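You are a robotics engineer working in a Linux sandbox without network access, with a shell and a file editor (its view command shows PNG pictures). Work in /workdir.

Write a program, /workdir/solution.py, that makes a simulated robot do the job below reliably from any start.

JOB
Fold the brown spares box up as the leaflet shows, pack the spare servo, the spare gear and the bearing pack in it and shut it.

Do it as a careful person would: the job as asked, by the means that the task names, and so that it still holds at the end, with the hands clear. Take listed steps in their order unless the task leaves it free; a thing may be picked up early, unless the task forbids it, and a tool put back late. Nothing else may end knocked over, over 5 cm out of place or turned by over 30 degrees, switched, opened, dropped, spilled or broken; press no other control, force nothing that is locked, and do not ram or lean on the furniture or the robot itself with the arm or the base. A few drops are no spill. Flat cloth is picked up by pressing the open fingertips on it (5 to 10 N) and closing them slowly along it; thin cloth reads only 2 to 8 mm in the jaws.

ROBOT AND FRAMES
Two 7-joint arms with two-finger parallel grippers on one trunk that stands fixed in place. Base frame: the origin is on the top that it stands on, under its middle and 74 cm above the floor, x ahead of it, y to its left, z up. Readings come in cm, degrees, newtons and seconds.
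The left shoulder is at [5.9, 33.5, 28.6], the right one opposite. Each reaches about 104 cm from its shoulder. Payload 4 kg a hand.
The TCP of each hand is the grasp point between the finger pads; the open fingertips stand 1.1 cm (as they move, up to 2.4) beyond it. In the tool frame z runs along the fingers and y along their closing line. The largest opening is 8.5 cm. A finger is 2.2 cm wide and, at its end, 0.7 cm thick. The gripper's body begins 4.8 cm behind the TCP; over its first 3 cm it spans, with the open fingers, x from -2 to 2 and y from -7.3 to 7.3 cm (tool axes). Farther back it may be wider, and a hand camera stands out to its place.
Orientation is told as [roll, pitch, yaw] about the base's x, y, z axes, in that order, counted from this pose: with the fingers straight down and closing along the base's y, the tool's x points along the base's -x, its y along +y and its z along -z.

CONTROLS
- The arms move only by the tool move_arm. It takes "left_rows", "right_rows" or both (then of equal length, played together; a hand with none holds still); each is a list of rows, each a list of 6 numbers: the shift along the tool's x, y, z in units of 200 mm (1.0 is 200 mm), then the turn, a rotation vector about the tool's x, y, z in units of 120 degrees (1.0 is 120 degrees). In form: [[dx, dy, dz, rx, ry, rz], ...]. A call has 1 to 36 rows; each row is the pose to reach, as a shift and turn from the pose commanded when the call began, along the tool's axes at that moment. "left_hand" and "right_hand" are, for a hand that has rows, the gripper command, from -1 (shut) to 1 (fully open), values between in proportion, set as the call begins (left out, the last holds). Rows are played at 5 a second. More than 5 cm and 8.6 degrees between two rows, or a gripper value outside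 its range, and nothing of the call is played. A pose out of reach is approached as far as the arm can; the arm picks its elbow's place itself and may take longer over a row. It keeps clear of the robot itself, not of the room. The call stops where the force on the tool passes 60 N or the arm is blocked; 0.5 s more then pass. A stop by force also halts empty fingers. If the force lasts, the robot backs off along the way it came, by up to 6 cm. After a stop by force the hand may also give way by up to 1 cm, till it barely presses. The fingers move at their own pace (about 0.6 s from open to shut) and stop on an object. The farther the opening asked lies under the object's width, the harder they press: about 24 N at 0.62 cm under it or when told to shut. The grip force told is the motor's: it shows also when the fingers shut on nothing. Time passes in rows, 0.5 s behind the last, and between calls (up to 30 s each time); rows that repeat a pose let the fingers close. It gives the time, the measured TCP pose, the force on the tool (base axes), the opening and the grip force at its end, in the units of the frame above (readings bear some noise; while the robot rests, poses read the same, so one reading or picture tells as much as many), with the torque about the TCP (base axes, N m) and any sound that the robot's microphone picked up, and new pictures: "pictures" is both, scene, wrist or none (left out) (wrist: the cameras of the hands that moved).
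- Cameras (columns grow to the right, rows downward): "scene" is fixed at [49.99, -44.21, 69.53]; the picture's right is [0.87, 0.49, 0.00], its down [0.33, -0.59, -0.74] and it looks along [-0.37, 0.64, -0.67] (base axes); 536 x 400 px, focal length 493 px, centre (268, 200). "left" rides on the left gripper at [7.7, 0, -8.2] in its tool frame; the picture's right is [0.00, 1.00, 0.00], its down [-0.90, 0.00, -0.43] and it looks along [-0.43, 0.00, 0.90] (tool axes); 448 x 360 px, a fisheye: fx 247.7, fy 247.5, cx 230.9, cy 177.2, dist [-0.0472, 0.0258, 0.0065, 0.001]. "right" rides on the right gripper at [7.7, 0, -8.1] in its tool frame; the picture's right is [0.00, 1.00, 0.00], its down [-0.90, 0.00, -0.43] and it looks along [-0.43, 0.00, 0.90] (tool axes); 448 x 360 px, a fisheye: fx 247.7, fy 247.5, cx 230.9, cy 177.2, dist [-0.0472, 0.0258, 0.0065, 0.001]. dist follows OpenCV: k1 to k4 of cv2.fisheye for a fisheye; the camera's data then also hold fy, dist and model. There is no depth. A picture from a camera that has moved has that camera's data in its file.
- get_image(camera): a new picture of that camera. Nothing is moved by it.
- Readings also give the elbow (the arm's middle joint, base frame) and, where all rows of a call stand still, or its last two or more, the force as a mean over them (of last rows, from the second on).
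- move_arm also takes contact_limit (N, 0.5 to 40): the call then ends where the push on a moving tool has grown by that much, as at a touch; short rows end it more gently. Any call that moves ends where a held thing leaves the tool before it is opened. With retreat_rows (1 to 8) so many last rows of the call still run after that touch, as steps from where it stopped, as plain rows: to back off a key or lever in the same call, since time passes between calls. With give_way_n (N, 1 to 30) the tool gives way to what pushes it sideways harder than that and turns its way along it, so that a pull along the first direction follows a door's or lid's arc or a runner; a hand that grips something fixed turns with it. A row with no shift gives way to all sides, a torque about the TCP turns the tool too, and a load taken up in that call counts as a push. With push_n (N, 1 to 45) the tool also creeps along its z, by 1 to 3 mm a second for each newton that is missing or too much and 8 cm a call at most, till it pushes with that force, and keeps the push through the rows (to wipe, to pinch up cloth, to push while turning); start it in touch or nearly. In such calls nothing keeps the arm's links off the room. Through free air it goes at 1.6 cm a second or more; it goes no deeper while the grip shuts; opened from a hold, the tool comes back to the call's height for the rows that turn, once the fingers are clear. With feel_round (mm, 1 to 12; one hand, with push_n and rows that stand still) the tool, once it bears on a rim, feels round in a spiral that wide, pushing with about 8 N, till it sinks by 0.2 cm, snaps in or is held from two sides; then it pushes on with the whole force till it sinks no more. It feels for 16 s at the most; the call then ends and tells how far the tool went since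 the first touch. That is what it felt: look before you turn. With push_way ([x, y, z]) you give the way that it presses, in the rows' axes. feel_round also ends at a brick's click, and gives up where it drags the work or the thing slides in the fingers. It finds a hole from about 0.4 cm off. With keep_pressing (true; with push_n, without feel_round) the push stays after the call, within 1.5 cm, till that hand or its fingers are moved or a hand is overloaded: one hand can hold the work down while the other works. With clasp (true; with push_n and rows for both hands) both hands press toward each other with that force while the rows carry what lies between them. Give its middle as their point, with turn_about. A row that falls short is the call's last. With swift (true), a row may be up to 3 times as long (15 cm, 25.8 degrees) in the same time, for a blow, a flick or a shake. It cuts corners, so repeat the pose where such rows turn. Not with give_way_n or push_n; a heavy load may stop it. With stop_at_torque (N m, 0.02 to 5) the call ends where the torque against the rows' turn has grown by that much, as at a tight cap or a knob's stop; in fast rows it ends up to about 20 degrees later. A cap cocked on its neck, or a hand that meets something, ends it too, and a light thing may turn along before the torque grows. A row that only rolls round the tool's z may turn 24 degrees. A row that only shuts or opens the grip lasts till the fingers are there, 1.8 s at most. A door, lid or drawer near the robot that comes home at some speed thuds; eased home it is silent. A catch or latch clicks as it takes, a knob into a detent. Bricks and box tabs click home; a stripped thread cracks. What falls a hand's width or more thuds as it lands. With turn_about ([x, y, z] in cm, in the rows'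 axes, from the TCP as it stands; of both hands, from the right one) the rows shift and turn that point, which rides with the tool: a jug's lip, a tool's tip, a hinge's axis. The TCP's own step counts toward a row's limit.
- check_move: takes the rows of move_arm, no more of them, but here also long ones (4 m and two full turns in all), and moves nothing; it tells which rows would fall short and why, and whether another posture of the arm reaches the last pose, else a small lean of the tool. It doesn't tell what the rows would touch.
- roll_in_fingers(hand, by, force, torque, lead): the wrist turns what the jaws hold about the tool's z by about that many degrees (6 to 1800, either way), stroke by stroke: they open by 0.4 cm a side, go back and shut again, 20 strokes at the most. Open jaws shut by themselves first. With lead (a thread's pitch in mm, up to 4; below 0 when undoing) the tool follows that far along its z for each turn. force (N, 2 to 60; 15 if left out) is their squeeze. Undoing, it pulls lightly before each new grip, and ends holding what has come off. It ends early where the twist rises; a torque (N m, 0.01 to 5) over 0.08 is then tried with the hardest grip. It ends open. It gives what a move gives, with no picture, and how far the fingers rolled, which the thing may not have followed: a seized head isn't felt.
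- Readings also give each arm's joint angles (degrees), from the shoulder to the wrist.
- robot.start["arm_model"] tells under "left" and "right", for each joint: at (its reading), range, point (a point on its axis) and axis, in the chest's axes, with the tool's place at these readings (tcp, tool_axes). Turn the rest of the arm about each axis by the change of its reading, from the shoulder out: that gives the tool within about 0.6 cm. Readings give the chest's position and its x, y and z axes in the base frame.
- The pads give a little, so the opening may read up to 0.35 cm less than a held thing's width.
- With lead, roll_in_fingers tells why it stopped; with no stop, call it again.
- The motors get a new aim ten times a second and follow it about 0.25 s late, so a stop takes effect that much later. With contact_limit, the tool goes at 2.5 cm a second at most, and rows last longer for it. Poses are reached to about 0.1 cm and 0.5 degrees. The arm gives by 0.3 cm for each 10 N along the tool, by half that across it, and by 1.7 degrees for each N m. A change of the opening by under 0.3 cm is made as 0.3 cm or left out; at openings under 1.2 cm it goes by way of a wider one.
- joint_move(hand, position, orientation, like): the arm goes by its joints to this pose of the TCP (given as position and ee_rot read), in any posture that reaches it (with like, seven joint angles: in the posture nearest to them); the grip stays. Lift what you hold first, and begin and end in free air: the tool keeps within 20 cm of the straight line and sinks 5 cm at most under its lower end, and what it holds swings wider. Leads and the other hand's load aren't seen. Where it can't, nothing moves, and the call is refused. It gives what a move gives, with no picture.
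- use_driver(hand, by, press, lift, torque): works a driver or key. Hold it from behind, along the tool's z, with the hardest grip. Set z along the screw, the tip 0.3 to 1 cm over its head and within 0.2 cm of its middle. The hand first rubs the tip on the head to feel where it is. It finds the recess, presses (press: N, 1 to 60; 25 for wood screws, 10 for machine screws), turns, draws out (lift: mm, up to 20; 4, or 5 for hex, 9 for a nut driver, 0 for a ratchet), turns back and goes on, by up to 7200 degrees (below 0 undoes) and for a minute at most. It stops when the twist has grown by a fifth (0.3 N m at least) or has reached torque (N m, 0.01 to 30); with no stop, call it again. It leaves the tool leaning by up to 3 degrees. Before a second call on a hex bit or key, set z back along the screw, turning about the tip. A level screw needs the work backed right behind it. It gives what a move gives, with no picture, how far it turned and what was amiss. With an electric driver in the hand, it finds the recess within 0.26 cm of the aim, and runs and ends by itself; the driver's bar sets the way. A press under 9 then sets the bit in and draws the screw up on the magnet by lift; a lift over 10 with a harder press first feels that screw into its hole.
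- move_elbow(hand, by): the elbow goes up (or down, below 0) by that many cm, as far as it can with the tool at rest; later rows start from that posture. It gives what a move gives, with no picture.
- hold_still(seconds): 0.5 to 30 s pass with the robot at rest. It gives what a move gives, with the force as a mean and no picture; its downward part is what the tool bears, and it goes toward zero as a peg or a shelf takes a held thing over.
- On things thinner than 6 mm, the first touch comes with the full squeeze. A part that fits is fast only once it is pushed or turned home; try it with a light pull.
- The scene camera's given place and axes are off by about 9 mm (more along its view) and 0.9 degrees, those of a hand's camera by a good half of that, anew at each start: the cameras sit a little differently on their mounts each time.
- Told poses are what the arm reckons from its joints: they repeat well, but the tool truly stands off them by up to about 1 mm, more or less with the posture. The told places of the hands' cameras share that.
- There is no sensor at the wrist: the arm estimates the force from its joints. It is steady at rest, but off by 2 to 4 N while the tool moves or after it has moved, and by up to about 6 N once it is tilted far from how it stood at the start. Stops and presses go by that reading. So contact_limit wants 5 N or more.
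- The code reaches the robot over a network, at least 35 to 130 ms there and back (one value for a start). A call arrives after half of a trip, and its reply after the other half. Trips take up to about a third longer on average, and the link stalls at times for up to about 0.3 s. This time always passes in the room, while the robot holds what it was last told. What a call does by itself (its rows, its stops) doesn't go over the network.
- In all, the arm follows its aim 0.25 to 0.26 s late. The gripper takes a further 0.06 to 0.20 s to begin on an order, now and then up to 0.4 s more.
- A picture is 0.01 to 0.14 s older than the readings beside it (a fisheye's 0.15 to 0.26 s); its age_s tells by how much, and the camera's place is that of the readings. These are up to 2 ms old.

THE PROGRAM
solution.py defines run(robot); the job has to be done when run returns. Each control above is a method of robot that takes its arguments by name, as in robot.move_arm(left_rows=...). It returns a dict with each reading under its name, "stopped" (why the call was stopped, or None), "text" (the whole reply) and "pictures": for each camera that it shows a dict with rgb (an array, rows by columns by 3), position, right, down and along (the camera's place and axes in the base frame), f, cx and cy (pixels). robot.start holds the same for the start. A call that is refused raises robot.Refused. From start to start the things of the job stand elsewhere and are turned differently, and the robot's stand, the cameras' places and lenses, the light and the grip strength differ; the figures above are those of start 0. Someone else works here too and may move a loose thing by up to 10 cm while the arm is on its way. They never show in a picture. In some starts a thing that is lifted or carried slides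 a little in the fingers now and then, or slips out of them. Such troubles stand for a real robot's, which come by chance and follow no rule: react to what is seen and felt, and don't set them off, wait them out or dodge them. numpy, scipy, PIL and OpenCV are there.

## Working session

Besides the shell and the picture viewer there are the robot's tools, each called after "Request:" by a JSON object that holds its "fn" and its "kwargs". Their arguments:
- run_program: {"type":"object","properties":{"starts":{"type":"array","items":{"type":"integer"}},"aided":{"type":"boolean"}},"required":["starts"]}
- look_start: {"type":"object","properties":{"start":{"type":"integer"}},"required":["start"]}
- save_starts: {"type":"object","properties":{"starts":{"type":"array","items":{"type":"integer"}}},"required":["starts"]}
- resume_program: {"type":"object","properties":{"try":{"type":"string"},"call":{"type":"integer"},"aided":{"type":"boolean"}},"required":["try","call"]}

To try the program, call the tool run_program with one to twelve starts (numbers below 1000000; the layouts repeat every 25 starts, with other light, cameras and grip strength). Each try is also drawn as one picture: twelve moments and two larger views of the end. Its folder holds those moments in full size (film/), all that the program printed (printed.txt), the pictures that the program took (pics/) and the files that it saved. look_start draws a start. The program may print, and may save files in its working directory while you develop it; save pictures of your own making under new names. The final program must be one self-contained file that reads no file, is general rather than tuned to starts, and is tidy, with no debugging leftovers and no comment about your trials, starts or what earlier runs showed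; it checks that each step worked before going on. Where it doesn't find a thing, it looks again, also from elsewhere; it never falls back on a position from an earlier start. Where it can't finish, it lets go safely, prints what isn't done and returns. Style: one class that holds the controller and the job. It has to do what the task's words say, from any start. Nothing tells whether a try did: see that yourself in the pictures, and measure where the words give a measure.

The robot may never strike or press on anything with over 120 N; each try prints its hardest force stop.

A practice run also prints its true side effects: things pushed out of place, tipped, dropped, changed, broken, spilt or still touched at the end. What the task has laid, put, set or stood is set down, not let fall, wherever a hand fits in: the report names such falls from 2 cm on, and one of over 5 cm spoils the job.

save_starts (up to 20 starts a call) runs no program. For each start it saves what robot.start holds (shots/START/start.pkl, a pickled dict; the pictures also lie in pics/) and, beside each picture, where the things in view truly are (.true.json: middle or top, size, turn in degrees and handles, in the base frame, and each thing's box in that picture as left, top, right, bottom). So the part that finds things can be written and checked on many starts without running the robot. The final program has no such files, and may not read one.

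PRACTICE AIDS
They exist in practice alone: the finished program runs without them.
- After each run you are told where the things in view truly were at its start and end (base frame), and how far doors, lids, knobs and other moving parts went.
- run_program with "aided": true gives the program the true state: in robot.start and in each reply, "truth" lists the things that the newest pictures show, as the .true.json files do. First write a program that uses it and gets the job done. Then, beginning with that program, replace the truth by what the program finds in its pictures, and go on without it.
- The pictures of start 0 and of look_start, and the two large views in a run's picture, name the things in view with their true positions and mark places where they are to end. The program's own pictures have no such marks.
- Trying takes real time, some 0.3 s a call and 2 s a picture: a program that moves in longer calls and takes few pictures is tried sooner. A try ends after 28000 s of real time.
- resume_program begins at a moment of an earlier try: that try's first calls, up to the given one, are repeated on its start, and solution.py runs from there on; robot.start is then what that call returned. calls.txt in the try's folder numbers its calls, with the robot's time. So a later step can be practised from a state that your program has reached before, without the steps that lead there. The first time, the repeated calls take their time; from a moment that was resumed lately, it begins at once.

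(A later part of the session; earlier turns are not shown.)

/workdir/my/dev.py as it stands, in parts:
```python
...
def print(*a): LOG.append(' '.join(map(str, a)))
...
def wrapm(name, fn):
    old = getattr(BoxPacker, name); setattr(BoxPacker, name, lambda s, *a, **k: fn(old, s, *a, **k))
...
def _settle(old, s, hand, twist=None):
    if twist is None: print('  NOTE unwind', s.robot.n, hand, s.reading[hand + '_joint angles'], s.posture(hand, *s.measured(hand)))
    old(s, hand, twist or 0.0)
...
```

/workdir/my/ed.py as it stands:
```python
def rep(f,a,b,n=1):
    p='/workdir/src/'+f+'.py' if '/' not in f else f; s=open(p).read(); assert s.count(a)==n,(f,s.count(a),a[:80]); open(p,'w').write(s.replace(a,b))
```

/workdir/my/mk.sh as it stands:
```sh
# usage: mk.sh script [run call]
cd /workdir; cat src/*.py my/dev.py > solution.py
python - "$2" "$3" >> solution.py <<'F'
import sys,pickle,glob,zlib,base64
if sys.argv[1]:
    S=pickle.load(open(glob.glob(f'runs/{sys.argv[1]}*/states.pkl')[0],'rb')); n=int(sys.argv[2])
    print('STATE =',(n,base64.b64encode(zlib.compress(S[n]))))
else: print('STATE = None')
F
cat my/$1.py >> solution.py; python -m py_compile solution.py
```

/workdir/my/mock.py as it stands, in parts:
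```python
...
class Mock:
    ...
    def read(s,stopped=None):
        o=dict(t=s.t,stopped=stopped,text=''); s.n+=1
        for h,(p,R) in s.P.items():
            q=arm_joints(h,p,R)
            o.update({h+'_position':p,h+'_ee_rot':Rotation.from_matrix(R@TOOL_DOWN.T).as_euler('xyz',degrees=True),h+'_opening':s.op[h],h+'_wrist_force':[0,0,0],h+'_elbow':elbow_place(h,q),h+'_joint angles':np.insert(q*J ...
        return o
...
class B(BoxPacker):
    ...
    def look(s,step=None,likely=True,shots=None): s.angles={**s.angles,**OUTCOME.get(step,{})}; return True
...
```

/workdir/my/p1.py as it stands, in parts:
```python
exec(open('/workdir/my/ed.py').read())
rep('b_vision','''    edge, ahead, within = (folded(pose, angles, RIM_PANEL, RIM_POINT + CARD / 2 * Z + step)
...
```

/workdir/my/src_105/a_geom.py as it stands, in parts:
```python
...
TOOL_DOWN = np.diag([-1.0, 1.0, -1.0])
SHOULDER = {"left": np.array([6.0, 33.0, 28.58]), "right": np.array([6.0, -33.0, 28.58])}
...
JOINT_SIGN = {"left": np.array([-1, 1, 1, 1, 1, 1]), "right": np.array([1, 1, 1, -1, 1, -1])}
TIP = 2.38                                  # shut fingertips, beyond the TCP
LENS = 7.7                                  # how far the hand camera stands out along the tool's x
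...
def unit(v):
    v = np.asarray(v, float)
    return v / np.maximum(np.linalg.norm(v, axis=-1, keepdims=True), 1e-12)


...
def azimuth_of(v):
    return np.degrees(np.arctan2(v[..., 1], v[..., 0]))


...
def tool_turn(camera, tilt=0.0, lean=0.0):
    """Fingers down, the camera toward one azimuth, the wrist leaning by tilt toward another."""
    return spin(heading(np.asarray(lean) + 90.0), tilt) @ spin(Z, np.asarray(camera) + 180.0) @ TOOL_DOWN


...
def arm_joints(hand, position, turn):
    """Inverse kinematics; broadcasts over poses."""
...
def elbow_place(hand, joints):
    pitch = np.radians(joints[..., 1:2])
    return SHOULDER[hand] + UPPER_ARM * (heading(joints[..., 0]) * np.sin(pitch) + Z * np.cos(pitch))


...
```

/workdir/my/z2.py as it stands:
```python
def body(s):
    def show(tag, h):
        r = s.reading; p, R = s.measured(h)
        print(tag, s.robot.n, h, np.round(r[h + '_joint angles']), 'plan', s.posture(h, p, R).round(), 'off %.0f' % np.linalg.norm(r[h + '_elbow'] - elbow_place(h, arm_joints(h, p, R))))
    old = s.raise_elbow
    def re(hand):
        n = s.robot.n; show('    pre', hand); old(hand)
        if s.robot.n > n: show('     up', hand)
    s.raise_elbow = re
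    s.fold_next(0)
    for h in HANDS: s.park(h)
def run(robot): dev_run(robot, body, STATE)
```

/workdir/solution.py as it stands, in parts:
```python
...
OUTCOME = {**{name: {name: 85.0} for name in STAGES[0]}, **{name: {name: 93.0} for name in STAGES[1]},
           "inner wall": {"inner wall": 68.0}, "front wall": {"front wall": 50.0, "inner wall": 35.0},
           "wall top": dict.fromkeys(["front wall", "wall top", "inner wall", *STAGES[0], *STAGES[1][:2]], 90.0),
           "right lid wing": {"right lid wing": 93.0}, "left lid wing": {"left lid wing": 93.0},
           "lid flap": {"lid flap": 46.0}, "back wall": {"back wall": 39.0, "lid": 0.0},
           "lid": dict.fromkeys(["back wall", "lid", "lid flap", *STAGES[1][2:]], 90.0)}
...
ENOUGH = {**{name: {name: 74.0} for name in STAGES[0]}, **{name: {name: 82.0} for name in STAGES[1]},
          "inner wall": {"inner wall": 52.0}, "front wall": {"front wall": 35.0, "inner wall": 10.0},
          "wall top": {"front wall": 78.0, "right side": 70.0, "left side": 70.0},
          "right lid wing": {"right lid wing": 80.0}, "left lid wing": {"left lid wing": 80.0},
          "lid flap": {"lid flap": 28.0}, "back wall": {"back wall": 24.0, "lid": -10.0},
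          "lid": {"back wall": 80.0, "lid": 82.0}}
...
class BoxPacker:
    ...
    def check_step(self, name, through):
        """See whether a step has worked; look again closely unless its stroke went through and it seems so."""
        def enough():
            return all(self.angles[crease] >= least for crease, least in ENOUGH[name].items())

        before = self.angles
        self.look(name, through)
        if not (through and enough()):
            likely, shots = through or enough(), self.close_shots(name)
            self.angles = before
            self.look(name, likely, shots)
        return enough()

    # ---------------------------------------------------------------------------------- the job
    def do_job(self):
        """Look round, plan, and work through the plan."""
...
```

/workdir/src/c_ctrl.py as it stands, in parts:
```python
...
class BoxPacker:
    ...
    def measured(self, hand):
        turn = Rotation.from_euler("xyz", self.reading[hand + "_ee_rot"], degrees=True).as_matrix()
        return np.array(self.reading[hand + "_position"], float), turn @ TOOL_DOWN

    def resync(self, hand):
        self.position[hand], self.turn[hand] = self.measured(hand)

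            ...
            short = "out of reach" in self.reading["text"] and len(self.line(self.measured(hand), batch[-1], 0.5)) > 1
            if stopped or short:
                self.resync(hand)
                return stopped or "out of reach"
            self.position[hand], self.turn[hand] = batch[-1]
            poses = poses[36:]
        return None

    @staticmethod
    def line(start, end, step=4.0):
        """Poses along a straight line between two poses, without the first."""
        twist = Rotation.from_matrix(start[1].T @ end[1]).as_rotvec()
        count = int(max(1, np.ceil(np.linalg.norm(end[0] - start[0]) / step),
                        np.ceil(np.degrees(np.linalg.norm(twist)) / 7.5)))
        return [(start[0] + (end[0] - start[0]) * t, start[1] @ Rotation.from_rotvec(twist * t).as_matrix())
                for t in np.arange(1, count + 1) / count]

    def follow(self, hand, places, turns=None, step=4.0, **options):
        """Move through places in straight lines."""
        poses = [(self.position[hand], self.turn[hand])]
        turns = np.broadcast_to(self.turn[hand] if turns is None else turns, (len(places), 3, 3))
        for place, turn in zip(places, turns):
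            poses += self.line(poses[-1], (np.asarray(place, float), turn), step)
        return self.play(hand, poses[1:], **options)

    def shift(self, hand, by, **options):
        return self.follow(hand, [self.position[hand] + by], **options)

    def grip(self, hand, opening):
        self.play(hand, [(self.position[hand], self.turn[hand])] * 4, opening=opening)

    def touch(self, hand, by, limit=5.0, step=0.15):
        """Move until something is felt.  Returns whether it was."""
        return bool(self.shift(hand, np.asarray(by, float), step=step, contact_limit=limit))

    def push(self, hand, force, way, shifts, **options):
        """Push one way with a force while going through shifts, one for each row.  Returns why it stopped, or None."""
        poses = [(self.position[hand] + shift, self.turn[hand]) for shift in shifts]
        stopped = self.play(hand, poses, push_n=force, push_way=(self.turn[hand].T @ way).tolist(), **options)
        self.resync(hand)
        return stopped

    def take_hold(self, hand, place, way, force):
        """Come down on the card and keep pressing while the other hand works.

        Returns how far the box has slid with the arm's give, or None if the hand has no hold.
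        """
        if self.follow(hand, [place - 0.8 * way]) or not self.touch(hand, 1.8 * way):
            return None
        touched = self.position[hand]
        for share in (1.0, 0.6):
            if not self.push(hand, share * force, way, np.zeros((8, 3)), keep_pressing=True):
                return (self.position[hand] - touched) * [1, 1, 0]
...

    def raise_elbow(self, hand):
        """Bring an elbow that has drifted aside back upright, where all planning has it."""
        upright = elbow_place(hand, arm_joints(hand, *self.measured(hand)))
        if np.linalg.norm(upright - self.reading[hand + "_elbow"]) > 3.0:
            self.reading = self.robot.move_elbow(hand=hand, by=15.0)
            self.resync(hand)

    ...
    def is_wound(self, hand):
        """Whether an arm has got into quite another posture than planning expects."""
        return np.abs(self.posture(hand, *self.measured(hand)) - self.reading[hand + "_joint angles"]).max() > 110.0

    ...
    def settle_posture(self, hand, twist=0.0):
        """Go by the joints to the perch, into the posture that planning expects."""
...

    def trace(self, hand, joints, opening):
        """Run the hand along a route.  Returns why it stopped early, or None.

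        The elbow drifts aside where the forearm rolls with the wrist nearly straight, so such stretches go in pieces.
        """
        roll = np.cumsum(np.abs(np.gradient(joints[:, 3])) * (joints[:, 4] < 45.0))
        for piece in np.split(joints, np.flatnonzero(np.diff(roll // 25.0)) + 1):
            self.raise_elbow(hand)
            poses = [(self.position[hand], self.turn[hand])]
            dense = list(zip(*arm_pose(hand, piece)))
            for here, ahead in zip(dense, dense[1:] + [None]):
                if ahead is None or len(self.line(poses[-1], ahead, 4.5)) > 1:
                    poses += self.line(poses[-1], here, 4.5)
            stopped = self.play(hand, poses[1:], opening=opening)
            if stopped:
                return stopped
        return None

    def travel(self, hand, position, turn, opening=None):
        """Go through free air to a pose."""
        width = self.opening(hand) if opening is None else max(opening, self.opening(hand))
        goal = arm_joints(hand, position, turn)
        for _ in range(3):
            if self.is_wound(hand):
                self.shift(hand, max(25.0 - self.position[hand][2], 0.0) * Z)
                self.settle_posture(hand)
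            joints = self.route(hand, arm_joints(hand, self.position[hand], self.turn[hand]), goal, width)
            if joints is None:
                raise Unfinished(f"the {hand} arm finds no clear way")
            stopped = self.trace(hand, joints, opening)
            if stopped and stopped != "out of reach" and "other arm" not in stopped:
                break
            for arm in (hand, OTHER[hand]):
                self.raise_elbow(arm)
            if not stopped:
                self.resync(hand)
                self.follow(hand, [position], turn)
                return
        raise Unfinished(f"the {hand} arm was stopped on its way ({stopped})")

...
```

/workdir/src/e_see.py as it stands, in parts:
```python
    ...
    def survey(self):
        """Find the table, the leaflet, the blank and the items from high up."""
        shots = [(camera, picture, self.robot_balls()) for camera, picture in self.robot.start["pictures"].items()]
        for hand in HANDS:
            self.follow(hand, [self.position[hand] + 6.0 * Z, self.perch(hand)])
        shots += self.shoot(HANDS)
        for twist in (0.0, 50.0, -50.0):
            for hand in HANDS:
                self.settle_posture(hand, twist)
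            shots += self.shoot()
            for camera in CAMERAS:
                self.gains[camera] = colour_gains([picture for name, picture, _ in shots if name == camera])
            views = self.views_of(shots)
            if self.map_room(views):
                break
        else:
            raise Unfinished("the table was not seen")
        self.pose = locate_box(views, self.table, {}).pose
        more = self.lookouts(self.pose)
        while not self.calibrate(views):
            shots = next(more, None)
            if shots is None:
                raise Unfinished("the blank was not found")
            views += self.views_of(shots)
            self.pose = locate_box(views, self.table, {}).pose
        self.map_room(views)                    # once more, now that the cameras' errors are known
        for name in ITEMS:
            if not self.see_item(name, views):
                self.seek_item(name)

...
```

```bash
cd /workdir && cut -c1-170 runs/107*/log.txt
```

```text
== 384 front wall t=688
    pre 0 right [ 68.  35.  -3. 109.  36.  24.  20.] plan [ 71.  35.   0. 109.  32.  23.  23.] off 2
    pre 1 right [ 73.  31.   1. 110.  40.  28.  14.] plan [ 72.  31.   0. 110.  41.  29.  13.] off 0
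    pre 2 right [ 89.  34.  20. 115.  49.  18.   1.] plan [ 75.  34.   0. 115.  66.  27. -14.] off 5
     up 3 right [ 89.  34.  20. 115.  49.  18.   1.] plan [ 75.  34.   0. 115.  66.  27. -14.] off 5
    pre 4 right [104.  40.  39. 121.  56.   1. -13.] plan [ 78.  36.   0. 120.  92.  25. -43.] off 12
     up 5 right [ 94.  37.  23. 120.  88.  12. -43.] plan [ 78.  36.   0. 120.  92.  25. -43.] off 7
    pre 6 right [ 94.  37.  23. 121.  94.  11. -48.] plan [ 78.  36.   0. 120.  95.  24. -45.] off 7
     up 7 right [ 87.  36.  13. 121.  94.  17. -47.] plan [ 78.  36.   0. 120.  95.  24. -45.] off 3
    pre 7 left [ 17.  34.  12. 103. -10.  44. -31.] plan [  8.  33.   0. 103.  -0.  44. -40.] off 3
    pre 8 left [ 17.  34.  12. 103. -10.  44. -31.] plan [  8.  33.   0. 103.  -0.  44. -40.] off 3
    pre 9 left [  6.  30. -13. 113.  10.  38.  34.] plan [ 15.  29.   0. 113.   0.  38.  43.] off 4
     up 10 left [  6.  30. -13. 113.  10.  38.  34.] plan [ 15.  29.   0. 113.   0.  38.  43.] off 4
    pre 10 right [ 87.  36.  13. 121.  93.  17. -46.] plan [ 78.  36.   0. 120.  94.  25. -45.] off 3
     up 11 right [ 87.  36.  13. 121.  93.  17. -46.] plan [ 78.  36.   0. 120.  94.  25. -45.] off 3
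  by left x -1.0 0.0 0.0 z 0.0 0.0 -1.0 hold 0.0 5.4 2.6 z -0.0 -0.6 -0.8
  hold [0.03, -0.02] [-4.6  8.7 38.3] 
  look 35 [ 33.6  15.9 122. ] err [-0.12, 0.08, -0.1]  {'iw': (34, 28), 'fw': (50, 50)}
    pre 35 left [  4.  27. -14. 110.   9.  44.  35.] plan [ 15.  26.   0. 111.  -0.  43.  44.] off 4
     up 36 left [  4.  27. -14. 110.   9.  44.  35.] plan [ 15.  26.   0. 111.  -1.  43.  44.] off 4
    pre 37 left [-42.  16.  24.  90.  -7.  76.   8.] plan [-60.  16.   0.  89.  -0.  75.   0.] off 3
     up 38 left [-42.  16.  24.  90.  -7.  75.   8.] plan [-60.  16.   0.  89.  -0.  75.   0.] off 3
    pre 38 right [ 85.  36.  10. 120.  94.  18. -47.] plan [ 78.  36.   0. 120.  95.  24. -45.] off 3
    pre 39 right [ 85.  36.  10. 120.  94.  18. -47.] plan [ 78.  36.   0. 120.  95.  24. -45.] off 3
    pre 40 right [ 79.  28.   2. 117.  72.  27. -20.] plan [ 78.  28.   0. 117.  73.  27. -21.] off 0
    pre 41 right [ 58.  21.  -6. 106.  49.  44.  -5.] plan [ 63.  21.   0. 106.  46.  42.  -3.] off 2
    pre 42 right [ 9. 16. 12. 89. -4. 75.  4.] plan [-0. 16.  0. 89. -0. 75.  0.] off 1
    pre 42 left [-42.  16.  24.  90.  -7.  75.   7.] plan [-60.  16.   0.  89.   0.  75.   0.] off 3
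     up 43 left [-42.  16.  24.  90.  -7.  75.   7.] plan [-60.  16.   0.  89.  -0.  75.   0.] off 3
FINISHED
t=761 calls=44 real=37
```

```bash
cd /workdir && python - <<'F'
exec(open('/workdir/my/ed.py').read())
s=open('src/c_ctrl.py').read()
a=s.index('    def raise_elbow'); b=s.index('    def trace')
new='''    @staticmethod
    def posture(hand, position, turn):
        """The seven joint angles that planning expects at a pose."""
        return np.insert(arm_joints(hand, position, turn) * JOINT_SIGN[hand], 2, 0.0)

    def posture_error(self, hand):
        """How far the joint that differs most stands from where planning expects it."""
        return np.abs(self.posture(hand, *self.measured(hand)) - self.reading[hand + "_joint angles"]).max()

    def take_posture(self, hand, position, turn):
        """Go by the joints to a pose, into the posture that planning expects.  Returns whether the arm could."""
        orientation = Rotation.from_matrix(turn @ TOOL_DOWN.T).as_euler("xyz", degrees=True)
        try:
            self.reading = self.robot.joint_move(
                hand=hand, position=position.tolist(), orientation=orientation.tolist(),
                like=self.posture(hand, position, turn).tolist())
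        except self.robot.Refused:
            return False
        self.resync(hand)
        return True

    def raise_elbow(self, hand):
        """Bring an elbow that has drifted aside back upright; a nearly straight wrist needs that done exactly."""
        joints = arm_joints(hand, *self.measured(hand))
        if np.linalg.norm(elbow_place(hand, joints) - self.reading[hand + "_elbow"]) > 3.0:
            exactly = joints[4] < STRAIGHT_WRIST and self.posture_error(hand) < 60.0
            if not (exactly and self.take_posture(hand, *self.measured(hand))):
                self.reading = self.robot.move_elbow(hand=hand, by=15.0)
                self.resync(hand)

    def perch(self, hand, twist=0.0):
        """A pose high over the table, as seen from the shoulder in line with the hand."""
        offset = (self.position[hand] - SHOULDER[hand]) * [1, 1, 0]
        place = SHOULDER[hand] * [1, 1, 0] + np.clip(np.linalg.norm(offset), 32.0, 40.0) * unit(offset) + 44.0 * Z
        return place, tool_turn(azimuth_of(offset) + twist)

'''
open('src/c_ctrl.py','w').write(s[:a]+new+s[b:])
rep('c_ctrl','''            if self.is_wound(hand):
                self.shift(hand, max(25.0 - self.position[hand][2], 0.0) * Z)
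                self.settle_posture(hand)
''','''            if self.posture_error(hand) > 110.0:
                self.shift(hand, max(25.0 - self.position[hand][2], 0.0) * Z)
                self.take_posture(hand, *self.perch(hand))
''')
rep('c_ctrl','(joints[:, 4] < 45.0)','(joints[:, 4] < STRAIGHT_WRIST)')
rep('a_geom','''TIP = 2.38 ''','''STRAIGHT_WRIST = 40.0                       # a wrist bent less than this makes the elbow drift aside
TIP = 2.38 ''')
rep('e_see','self.perch(hand)])','self.perch(hand)[0]])')
rep('e_see','self.settle_posture(hand, twist)','self.take_posture(hand, *self.perch(hand, twist))')
F
grep -n "is_wound\|settle_posture" src/*.py my/dev.py my/mock.py; sed -i 's/print(tag, s.robot.n, h,/print(tag, s.robot.n, round(r["t"],1), h, p,/' my/z2.py; sh my/mk.sh z2 105_start205 384 && echo ok
```

```text
my/dev.py:157:wrapm('settle_posture', _settle)
ok
```

```bash
cd /workdir && sed -n 150,175p my/dev.py; cat my/mock.py | head -70
```

```text
wrapm('roll_over', _roll)
def _play(old, s, hand, *a, **k):
    r = old(s, hand, *a, **k); s.peak = max(getattr(s, 'peak', 0), s.force(hand)[2]); return r
wrapm('play', _play)
def _settle(old, s, hand, twist=None):
    if twist is None: print('  NOTE unwind', s.robot.n, hand, s.reading[hand + '_joint angles'], s.posture(hand, *s.measured(hand)))
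    old(s, hand, twist or 0.0)
wrapm('settle_posture', _settle)
def _hover(old, s, name, *a):
    p = s.items[name]; r = old(s, name, *a)
    if not r: print('  NOTE hover', s.robot.n, name, p, s.items[name])
    return r
wrapm('hover', _hover)
def _close(old, s, name):
    s.closing = 1; r = old(s, name); s.closing = 0; return r
wrapm('close_shots', _close)
import pickle,time,sys,glob,traceback
exec(compile(''.join(open(f).read() for f in sorted(glob.glob('src/*.py'))),'solution.py','exec'))
np.set_printoptions(suppress=True,linewidth=200,precision=0)
ITEM_OK=1; W=pickle.load(open('my/world.pkl','rb'))
class Mock:
    class Refused(Exception): pass
    def __init__(s,n):
        s.start=pickle.load(open(f'shots/{n}/start.pkl','rb')); s.P={}; s.op={h:8.5 for h in HANDS}; s.t=0; s.n=0; s.width=0.29; s.minroom=99
        for h in HANDS:
            d=(np.array(s.start[h+'_position'])-SHOULDER[h])*[1,1,0]; p=SHOULDER[h]*[1,1,0]+np.clip(np.linalg.norm(d),32,40)*unit(d)+44*Z
            s.P[h]=(p,tool_turn(azimuth_of(d)))
        s.start=s.read()
    def read(s,stopped=None):
        o=dict(t=s.t,stopped=stopped,text=''); s.n+=1
        for h,(p,R) in s.P.items():
            q=arm_joints(h,p,R)
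            o.update({h+'_position':p,h+'_ee_rot':Rotation.from_matrix(R@TOOL_DOWN.T).as_euler('xyz',degrees=True),h+'_opening':s.op[h],h+'_wrist_force':[0,0,0],h+'_elbow':elbow_place(h,q),h+'_joint angles':np.insert(q*JOINT_SIGN[h],2,0)})
        return o
    def hold_still(s,seconds): s.t+=seconds; return s.read()
    def move_arm(s,**k):
        h='left' if 'left_rows' in k else 'right'; rows=np.array(k[h+'_rows']); p,R=s.P[h]; assert 1<=len(rows)<=36
        d=np.diff(np.vstack([np.zeros(6),rows]),axis=0); assert np.linalg.norm(d[:,:3],axis=1).max()*20<=5.0
        rot=Rotation.from_rotvec(np.vstack([np.zeros(3),rows[:,3:]*120]),degrees=True); assert np.degrees((rot[:-1].inv()*rot[1:]).magnitude().max())<8.6
        if h+'_hand' in k: s.op[h]=max((k[h+'_hand']+1)*4.25,s.width)
        st=None
        if k.get('contact_limit',99)<6: rows=rows[:max(1,len(rows)*8//18)]; st='as was asked'
        P=p+20*rows[:,:3]@R.T; RR=R@rot[1:len(rows)+1].as_matrix(); q=arm_joints(h,P,RR); B=arm_balls(h,P,RR,s.op[h])
        o=OTHER[h]; g=ball_gap(B,arm_balls(o,*s.P[o],s.op[o])).min(); j=joint_room(q).min(); r=s.b.room_gap(B).min()
        if j<-1.5 or g<0.5 or r<0.3: print('   WARN',s.where,h,'joint',round(j),np.minimum(q-JOINT_LOW,JOINT_HIGH-q).min(0).argmin(),'gap',round(g,1),'room',round(r,1),[f.name for f in traceback.extract_stack()[-6:-1]])
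        s.P[h]=(P[-1],RR[-1]); s.t+=0.2*len(rows)+0.6; return s.read(st)
class B(BoxPacker):
    def survey(s):
        w=s.w; s.table=w['table']; s.room=room_distances(w['leaflet'],w['walls']); s.pose=w['pose']; s.items={k:v.copy() for k,v in w['items'].items() if np.isfinite(v).all()}; s.items['spare gear'][2]=0
    def shoot(s,c=CAMERAS): s.robot.t+=0.5; return [0]
    def views_of(s,x): return x
    def calibrate(s,v): s.robot.ncal=len(v)
    def see_item(s,*a,**k): return True
    def look(s,step=None,likely=True,shots=None): s.angles={**s.angles,**OUTCOME.get(step,{})}; return True
    def fold_next(s,a): s.robot.where=s.plan[0].name; return super().fold_next(a)
    def park(s,*a): s.parks+=1; super().park(*a)
    def tow(s,g): s.tows+=1; s.robot.where='tow'; super().tow(g)
    def route(s,hand,start,goal,opening):
        load=s.loads[hand]
        t=time.time(); r=super().route(hand,start,goal,opening)
        if r is not None and time.time()-t>2: print('   slow route',round(time.time()-t),len(r))
        if r is None:
            o=''
            for q in (start,goal):
                p,R=arm_pose(hand,q); Bl=arm_balls(hand,p,R,opening)
                o+=f' | p{p} q{q} room {s.room_gap(Bl):.1f} loose {s.loose_gap(Bl,load):.1f} other {ball_gap(Bl,s.standing_balls(OTHER[hand])):.1f}'
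            print('   NOROUTE',s.robot.where,hand,load,o,'other at',s.position[OTHER[hand]],[f.name for f in traceback.extract_stack()[-6:-1]],f'{time.time()-t:.0f}s')
            pickle.dump((hand,start,goal,opening,load,s.pose,s.angles,s.items,s.reading,s.w),open(f'my/route_{n}_{s.robot.n}.pkl','wb'))
        return r
    def choose_grasp(s,name,*a):
        c=super().choose_grasp(name,*a); s.c=c
        if c: s.robot.width=s.grasps[name].widths[c[1]]
        return c
    def carry(s,name,*a):
        s.robot.where=name; p=s.items[name]; r=super().carry(name,*a); s.robot.width=0.29
        if r: s.items[name]=s.c[2]
        s.log+=f' {name.split()[1]}{p[:2]}->'+(f'{s.c[0][0]}{s.c[2][:2]}' if r else 'NONE'); return r
for n in map(int,sys.argv[1:]):
    m=Mock(n); b=B(m); m.b=b; m.where=''; m.ncal=0; b.w=W[n]; b.parks=b.tows=0; b.log=''; t0=time.time()
    try: b.do_job(); r='ok'
    except Unfinished as e: r=f'FAIL {m.where}: {e} {[f.name for f in traceback.extract_tb(e.__traceback__)[2:]]}'
    print(n,r,f't={m.t:.0f} calls={m.n} cpu={time.time()-t0:.0f} parks={b.parks} tows={b.tows} cal={m.ncal}',b.log,flush=True)
```

```bash
cd /workdir && python - <<'F'
s=open('my/dev.py').read()
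a=s.index('def _settle'); b=s.index('def _hover')
s=s[:a]+'''def _settle(old, s, hand, position, turn):
    e = s.posture_error(hand); t = s.reading['t']; q = s.reading[hand + '_joint angles']; r = old(s, hand, position, turn)
    if e > 110 and s.room is not None: print('  NOTE unwind', s.robot.n, hand, q, r)
    elif s.room is not None: print('  posture', s.robot.n, hand, round(e), 'bend', q[5], r or 'NOTE refused', f"{s.reading['t'] - t:.1f}s", round(s.posture_error(hand)))
    return r
wrapm('take_posture', _settle)
'''+s[b:]
open('my/dev.py','w').write(s)
F
sh my/mk.sh z2 105_start205 384 && echo ok
```

```text
ok
```

Request:
{"fn": "resume_program", "kwargs": {"try": "105_start205", "call": 384}}

```text
start 205: the program ran to its end; ended at 756 s after 39 calls; force stops 0; side effects: none; picture: runs/108_start205/film.png
truly, at the start (base frame, cm): brown spares box middle [20.2, -8.5, 0.2], turned 166.0 degrees; spare servo middle [33.0, 15.0, 1.0], turned -37.0 degrees; brown spares box inside top [20.1, -8.6, 0.3], turned 166.0 degrees; spare gear middle [11.2, 24.6, 1.0], turned 98.0 degrees; bearing pack middle [23.4, -55.9, 1.1], turned 122.0 degrees; brown spares box left front ear middle [34.3, -1.4, 0.2], turned to -0.0 degrees (shut 90.0, open 0.0); box leaflet middle [50.0, -18.7, 13.3], turned -93.0 degrees; brown spares box left side middle [31.9, -11.4, 0.2], turned to 0.0 degrees (shut 90.0, open 0.0); brown spares box inner wall middle [23.9, 6.6, 0.2], turned to 0.0 degrees (shut 90.0, open 0.0); brown spares box left lid wing middle [26.1, -30.5, 0.2], turned to 0.0 degrees (shut 90.0, open 0.0); brown spares box wall top middle [23.2, 4.0, 0.2], turned to -0.0 degrees (shut 90.0, open 0.0); brown spares box front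 wall middle [22.6, 1.3, 0.2], turned to -0.0 degrees (shut 90.0, open 0.0); brown spares box left back ear middle [29.4, -21.1, 0.2], turned to 0.0 degrees (shut 90.0, open 0.0); brown spares box lid middle [15.4, -27.5, 0.2], turned to 0.0 degrees (shut 90.0, open 0.0); brown spares box lid flap middle [13.2, -36.4, 0.2], turned to 0.0 degrees (shut 90.0, open 0.0); brown spares box back wall middle [17.7, -18.3, 0.2], turned to -0.0 degrees (shut 90.0, open 0.0)
truly, at the end (base frame, cm): brown spares box middle [33.6, 15.8, 0.2], turned 122.0 degrees; spare servo middle [30.0, -26.2, 1.0], turned -63.0 degrees; brown spares box inside top [33.5, 15.7, 0.3], turned 122.0 degrees; spare gear middle [25.9, -45.9, 1.0], turned 99.0 degrees; bearing pack middle [23.4, -55.9, 1.1], turned 122.0 degrees; box leaflet middle [50.0, -18.7, 13.3], turned -93.0 degrees
truly, parts that move: brown spares box left front ear turns from 90 (shut) to 0 (open) degrees: -0 at the start, -0 to 93.3 on the way, 93.2 at the end; brown spares box left side turns from 90 (shut) to 0 (open) degrees: 0 at the start, 0 to 83.3 on the way, 83.3 at the end; brown spares box inner wall turns from 90 (shut) to 0 (open) degrees: 0 at the start, -1.2 to 81.9 on the way, 30.6 at the end; brown spares box left lid wing turns from 90 (shut) to 0 (open) degrees: 0 at the start, 0 to 0.1 on the way, 0.1 at the end; brown spares box wall top turns from 90 (shut) to 0 (open) degrees: -0 at the start, -0 to 8.2 on the way, 5.4 at the end; brown spares box front wall turns from 90 (shut) to 0 (open) degrees: -0 at the start, -0 to 89.1 on the way, 49 at the end; brown spares box left back ear turns from 90 (shut) to 0 (open) degrees: 0 at the start, 0 to 93.5 on the way, 93.5 at the end; brown spares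 box lid turns from 90 (shut) to 0 (open) degrees: 0 at the start, -0.1 to 0 on the way, 0 at the end
FINISHED
```

```bash
cd /workdir && cut -c1-170 runs/108*/log.txt
```

```text
== 384 front wall t=688
    pre 0 687.8 right [28.9 12.8  8.6] [ 68.  35.  -3. 109.  36.  24.  20.] plan [ 71.  35.   0. 109.  32.  23.  23.] off 2
    pre 1 692.3 right [30.5 11.6 11.9] [ 73.  31.   1. 110.  40.  28.  14.] plan [ 72.  31.   0. 110.  42.  29.  13.] off 0
    pre 2 693.1 right [31.2 11.6 10.5] [ 89.  34.  20. 115.  48.  18.   2.] plan [ 75.  34.   0. 115.  66.  27. -14.] off 5
  posture 3 right 20 bend 17.9 True 1.7s 0
     up 3 694.8 right [31.2 11.6 10.4] [ 74.  34.  -0. 115.  66.  27. -14.] plan [ 75.  34.   0. 115.  66.  26. -14.] off 1
    pre 4 696.8 right [29.3 12.8  8.9] [ 86.  36.  12. 120.  88.  18. -41.] plan [ 78.  36.   0. 119.  90.  25. -41.] off 3
  posture 5 right 12 bend 18.2 True 1.5s 2
     up 5 698.3 right [29.3 12.8  8.9] [ 76.  36.  -2. 119.  91.  26. -41.] plan [ 78.  36.   0. 119.  91.  25. -41.] off 1
    pre 6 699.1 right [28.9 12.9  8.6] [ 76.  36.  -2. 120.  94.  25. -44.] plan [ 78.  36.   0. 120.  93.  24. -44.] off 1
    pre 6 699.1 left [50.5 26.4 10.1] [ 17.  34.  12. 103. -10.  44. -31.] plan [  8.  33.   0. 103.  -0.  44. -40.] off 3
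    pre 7 699.8 left [50.5 26.4 10.1] [ 17.  34.  12. 103. -10.  44. -31.] plan [  8.  33.   0. 103.  -0.  44. -40.] off 3
    pre 8 703.2 left [44.5 22.7  9.6] [  6.  30. -13. 113.  10.  38.  34.] plan [ 15.  29.   0. 113.  -0.  38.  43.] off 4
  posture 9 left 13 bend 38.2 True 1.3s 2
     up 9 704.5 left [44.5 22.7  9.6] [ 14.  29.  -2. 113.   1.  38.  42.] plan [ 15.  29.   0. 113.  -0.  38.  43.] off 1
    pre 9 704.5 right [28.9 12.9  8.6] [ 76.  36.  -2. 120.  96.  26. -46.] plan [ 78.  36.   0. 120.  96.  25. -46.] off 1
  by left x -1.0 0.0 0.0 z 0.0 0.0 -1.0 hold 0.0 5.4 2.6 z -0.0 -0.6 -0.8
  hold [0.06, -0.05] [-6.2 10.  38.2] 
  look 33 [ 33.5  16.  121.9] {'fw': 51, 'iw': 35}
    pre 33 737.1 left [44.7 22.8 12.5] [ 13.  26.  -2. 111.   2.  43.  42.] plan [ 15.  26.   0. 111.   0.  43.  43.] off 1
    pre 34 746.4 left [26.9 69.4 29.8] [-33.  18.  37.  90. -11.  76.  12.] plan [-60.  16.   0.  89.  -1.  75.   1.] off 5
     up 35 748.4 left [27.  69.4 29.8] [-57.  16.   5.  89.  -2.  75.   2.] plan [-60.  16.   0.  89.  -0.  75.   0.] off 0
    pre 35 748.4 right [29.  13.2  8.4] [ 76.  36.  -2. 120.  96.  26. -46.] plan [ 78.  36.   0. 120.  96.  25. -46.] off 1
    pre 36 749.3 right [29.  13.2  8.4] [ 76.  36.  -2. 120.  96.  26. -46.] plan [ 78.  36.   0. 120.  96.  25. -46.] off 1
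    pre 37 750.6 right [30.  13.3 15.1] [ 71.  29.  -9. 117.  77.  31. -24.] plan [ 78.  28.   0. 117.  74.  27. -23.] off 3
    pre 38 755.6 right [ 47.8 -33.2  30.1] [ 3. 16.  5. 89. -1. 75.  1.] plan [-0. 16.  0. 89.  0. 75. -0.] off 0
    pre 38 755.6 left [27.  69.4 30. ] [-56.  16.   5.  89.  -1.  75.   1.] plan [-60.  16.   0.  89.   0.  75.  -0.] off 0
FINISHED
t=756 calls=39 real=34
```

```bash
cd /workdir && sh my/mk.sh jv 105_start216 648 && echo ok
```

```text
ok
```

Request:
{"fn": "resume_program", "kwargs": {"try": "105_start216", "call": 648}}

```text
start 216: the program ran to its end; ended at 1315 s after 142 calls; force stops 0; side effects: none; picture: runs/109_start216/film.png
truly, at the start (base frame, cm): brown spares box middle [27.2, 38.5, 0.2], turned 151.0 degrees; spare servo middle [31.5, 63.1, 1.0], turned 170.0 degrees; brown spares box inside top [27.1, 38.4, 0.3], turned 151.0 degrees; spare gear middle [46.9, 57.7, 1.0], turned -30.0 degrees; bearing pack middle [12.6, 7.8, 1.1], turned 143.0 degrees; box leaflet middle [31.6, -3.4, 13.3], turned -150.0 degrees; brown spares box inner wall middle [34.8, 52.0, 0.2], turned to 0.0 degrees (shut 90.0, open 0.0); brown spares box wall top middle [33.5, 49.7, 0.2], turned to -0.0 degrees (shut 90.0, open 0.0); brown spares box front wall middle [32.1, 47.3, 0.2], turned to -0.0 degrees (shut 90.0, open 0.0); brown spares box left front ear middle [42.7, 41.6, 0.2], turned to -0.0 degrees (shut 90.0, open 0.0); brown spares box left lid wing middle [27.1, 15.7, 0.2], turned to 0.0 degrees (shut 90.0, open 0.0); brown spares box right front ear middle [21.7, 53.3, 0.2], turned to -0.0 degrees (shut 90.0, open 0.0); brown spares box left back ear middle [32.8, 23.9, 0.2], turned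 to 0.0 degrees (shut 90.0, open 0.0); brown spares box left side middle [37.7, 32.6, 0.2], turned to 0.0 degrees (shut 90.0, open 0.0); brown spares box lid flap middle [13.2, 13.4, 0.2], turned to 0.0 degrees (shut 90.0, open 0.0); brown spares box lid middle [17.6, 21.4, 0.2], turned to 0.0 degrees (shut 90.0, open 0.0)
truly, at the end (base frame, cm): brown spares box inside top [27.9, 24.7, 0.3], turned -45.0 degrees; box leaflet middle [31.6, -3.4, 13.3], turned -150.0 degrees; brown spares box right side middle [34.6, 17.8, 2.6], turned to 90.2 degrees (shut 90.0, open 0.0); brown spares box wall top middle [22.6, 19.4, 5.0], turned to 85.2 degrees (shut 90.0, open 0.0); brown spares box right lid wing middle [34.6, 18.5, 2.8], turned to 92.0 degrees (shut 90.0, open 0.0); brown spares box front wall middle [22.4, 19.1, 2.6], turned to 89.5 degrees (shut 90.0, open 0.0); brown spares box inner wall middle [22.8, 19.6, 2.7], turned to 95.3 degrees (shut 90.0, open 0.0); brown spares box lid flap middle [23.1, 19.9, 2.4], turned to 83.3 degrees (shut 90.0, open 0.0)
truly, parts that move: brown spares box inner wall turns from 90 (shut) to 0 (open) degrees: 0 at the start, 0 to 135.3 on the way, 95.3 at the end; brown spares box wall top turns from 90 (shut) to 0 (open) degrees: -0 at the start, -1.3 to 92 on the way, 85.2 at the end; brown spares box front wall turns from 90 (shut) to 0 (open) degrees: -0 at the start, -0 to 93.4 on the way, 89.5 at the end; brown spares box left front ear turns from 90 (shut) to 0 (open) degrees: -0 at the start, -3.4 to 157.5 on the way, 89.6 at the end; brown spares box left lid wing turns from 90 (shut) to 0 (open) degrees: 0 at the start, 0 to 158.6 on the way, 94.1 at the end; brown spares box right front ear turns from 90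 (shut) to 0 (open) degrees: -0 at the start, -9.1 to 157.6 on the way, 89.6 at the end; brown spares box left back ear turns from 90 (shut) to 0 (open) degrees: 0 at the start, -3.3 to 153.5 on the way, 89.4 at the end; brown spares box left side turns from 90 (shut) to 0 (open) degrees: 0 at the start, 0 to 135.3 on the way, 90 at the end
FINISHED
```

```bash
cd /workdir && cut -c1-170 runs/109*/log.txt; grep -B14 -A3 "FAILED right lid" runs/105_start216/log.txt | cut -c1-200 | head -12
```

```text
== 648 back wall t=1061
  posture 2 right 11 bend 24.0 True 1.2s 0
  posture 4 right 11 bend 10.3 True 1.1s 1
  by left x 0.0 1.0 0.0 z 0.0 0.0 -1.0 hold 1.0 -1.0 2.9 z -0.4 0.4 -0.8
  hold [-0.06, 0.19] [  3.1 -12.2  37.5] 
  look 30 [ 27.8  24.3 -44.4] {'bw': 40, 'lid': 1}
== 678 pack spare servo
  carry 53 spare servo [38. 70. 61.] -> [23.  26.3 30. ] True None
== 701 pack spare gear
  carry 75 spare gear [50. 62.  0.] -> [29.9 26.6  0. ] True None
== 723 pack bearing pack
  carry 101 bearing pack [ -6.  14. -61.] -> [ 30.   19.7 -30.2] True None
== 749 lid t=1219
  posture 103 right 23 bend 31.6 True 1.6s 2
  by left x 0.0 0.9 -0.5 z -0.0 -0.5 -0.9 hold -0.0 -4.8 7.2 z 0.0 0.5 -0.9
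  hold [-0.05, 0.6] [  2.1 -12.9  32.5] 
  look 135 [ 27.8  24.4 -44.9] {'bw': 87, 'lid': 91}
  posture 138 right 22 bend 43.0 True 1.6s 3
FINISHED
t=1315 calls=142 real=151
    487 heard: click, click
  look 499 [ 27.4  23.5 -44. ] err [-0.03, -0.14, -0.4]  {'iw': (72, 89), 'wt': (39, 90), 'fw': (98, 89), 'ls': (86, 90), 'rs': (91, 91)}
== 499 lid flap t=806
  by left x 0.0 1.0 0.0 z 0.0 0.0 -1.0 hold -0.0 15.1 2.6 z 0.0 0.6 -0.8
  hold [-0.2, 0.48] [  3.3 -12.4  38.3] 
  edge True 0.23 lag 0.68 z 0.03 F 11.8 1.1 
  look 535 [ 27.5  23.8 -45. ] err [0.06, -0.19, 0.67]  {'iw': (72, 89), 'wt': (39, 90), 'lf': (50, 52)}
== 535 right lid wing t=857
  by right x -1.0 0.0 0.0 z 0.0 0.4 -0.9 hold -4.5 22.4 3.0 z -0.0 -0.6 -0.8
  hold [-0.01, 0.02] [-1.7 -2.6 37.8] 
  edge True -0.13 lag 1.56 z -0.12 F 11.5 1.9 
  look 574 [ 27.5  23.8 -45. ] err [0.09, -0.06, 0.67]  {'iw': (72, 89), 'wt': (39, 90), 'rlw': (28, 31)}
```

```bash
cd /workdir && python - <<'F'
exec(open('/workdir/my/ed.py').read())
rep('f_job','''            self.look(name, likely, shots)
        return enough()
''','''            self.look(name, likely, shots)
        if enough():
            self.angles.update({crease: angle for crease, angle in OUTCOME[name].items() if crease not in ENOUGH[name]})
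        return enough()
''')
F
grep -n "def read_box" -A16 src/b_vision.py; grep -n "def read_creases" -A10 src/b_vision.py; cat src/*.py > solution.py; python -m py_compile solution.py; awk 'length>120' solution.py; python -m pyflakes solution.py; python my/mock.py 11 | cut -c1-200
```

```text
393:def read_box(views, guesses, names, near, table=None):
394-    """The box's likeliest state, from guesses at its creases; with the table given, its pose is searched for."""
395-    fits = []
396-    for guess in guesses:
397-        pose = near if table is None else locate_box(views, table, guess, near).pose
398-        for _ in range(4):
399-            fit = fit_box(views, pose, guess, {})
400-            if np.abs(fit.pose - pose) @ [1.0, 1.0, 0.2] < 0.6:
401-                break
402-            pose = fit.pose
403-        if names:
404-            fit = fit_box(views, fit.pose, read_creases(views, fit.pose, guess, names), dict.fromkeys(names, 3.0))
405-        fits.append(fit)
406-    return max(fits, key=lambda fit: likeness(views, fit.pose, fit.angles) + 8.0 * (fit is fits[0]))
407-
408-
409-def item_corners(name, tumbled):
382:def read_creases(views, pose, guess, names):
383-    """Turn the named creases one by one to where they fit best; unseen ones stay as guessed."""
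384-    angles = dict(guess)
385-    for name in names + names[:-1]:
386-        trials = np.arange(-44.0 if "ear" in name else -6.0, 125.0, 2.0)
387-        scores = np.array([likeness(views, pose, {**angles, name: a}) for a in trials])
388-        scores -= 0.25 * np.minimum(np.abs(trials - guess.get(name, 0.0)), 30.0)
389-        angles[name] = float(trials[np.argmax(np.convolve(scores - scores.min(), [1, 2, 3, 2, 1], "same"))])
390-    return angles
391-
392-
11 ok t=901 calls=466 cpu=22 parks=10 tows=5 cal=7  servo[32. 42.]->l[46. 62.] gear[22. 40.]->l[54. 54.] pack[ 13. -22.]->r[ 22. -26.] servo[46. 62.]->l[22. 31.] gear[54. 54.]->l[28. 34.] pack[ 22. -2
python3.13: No module named pyflakes
```

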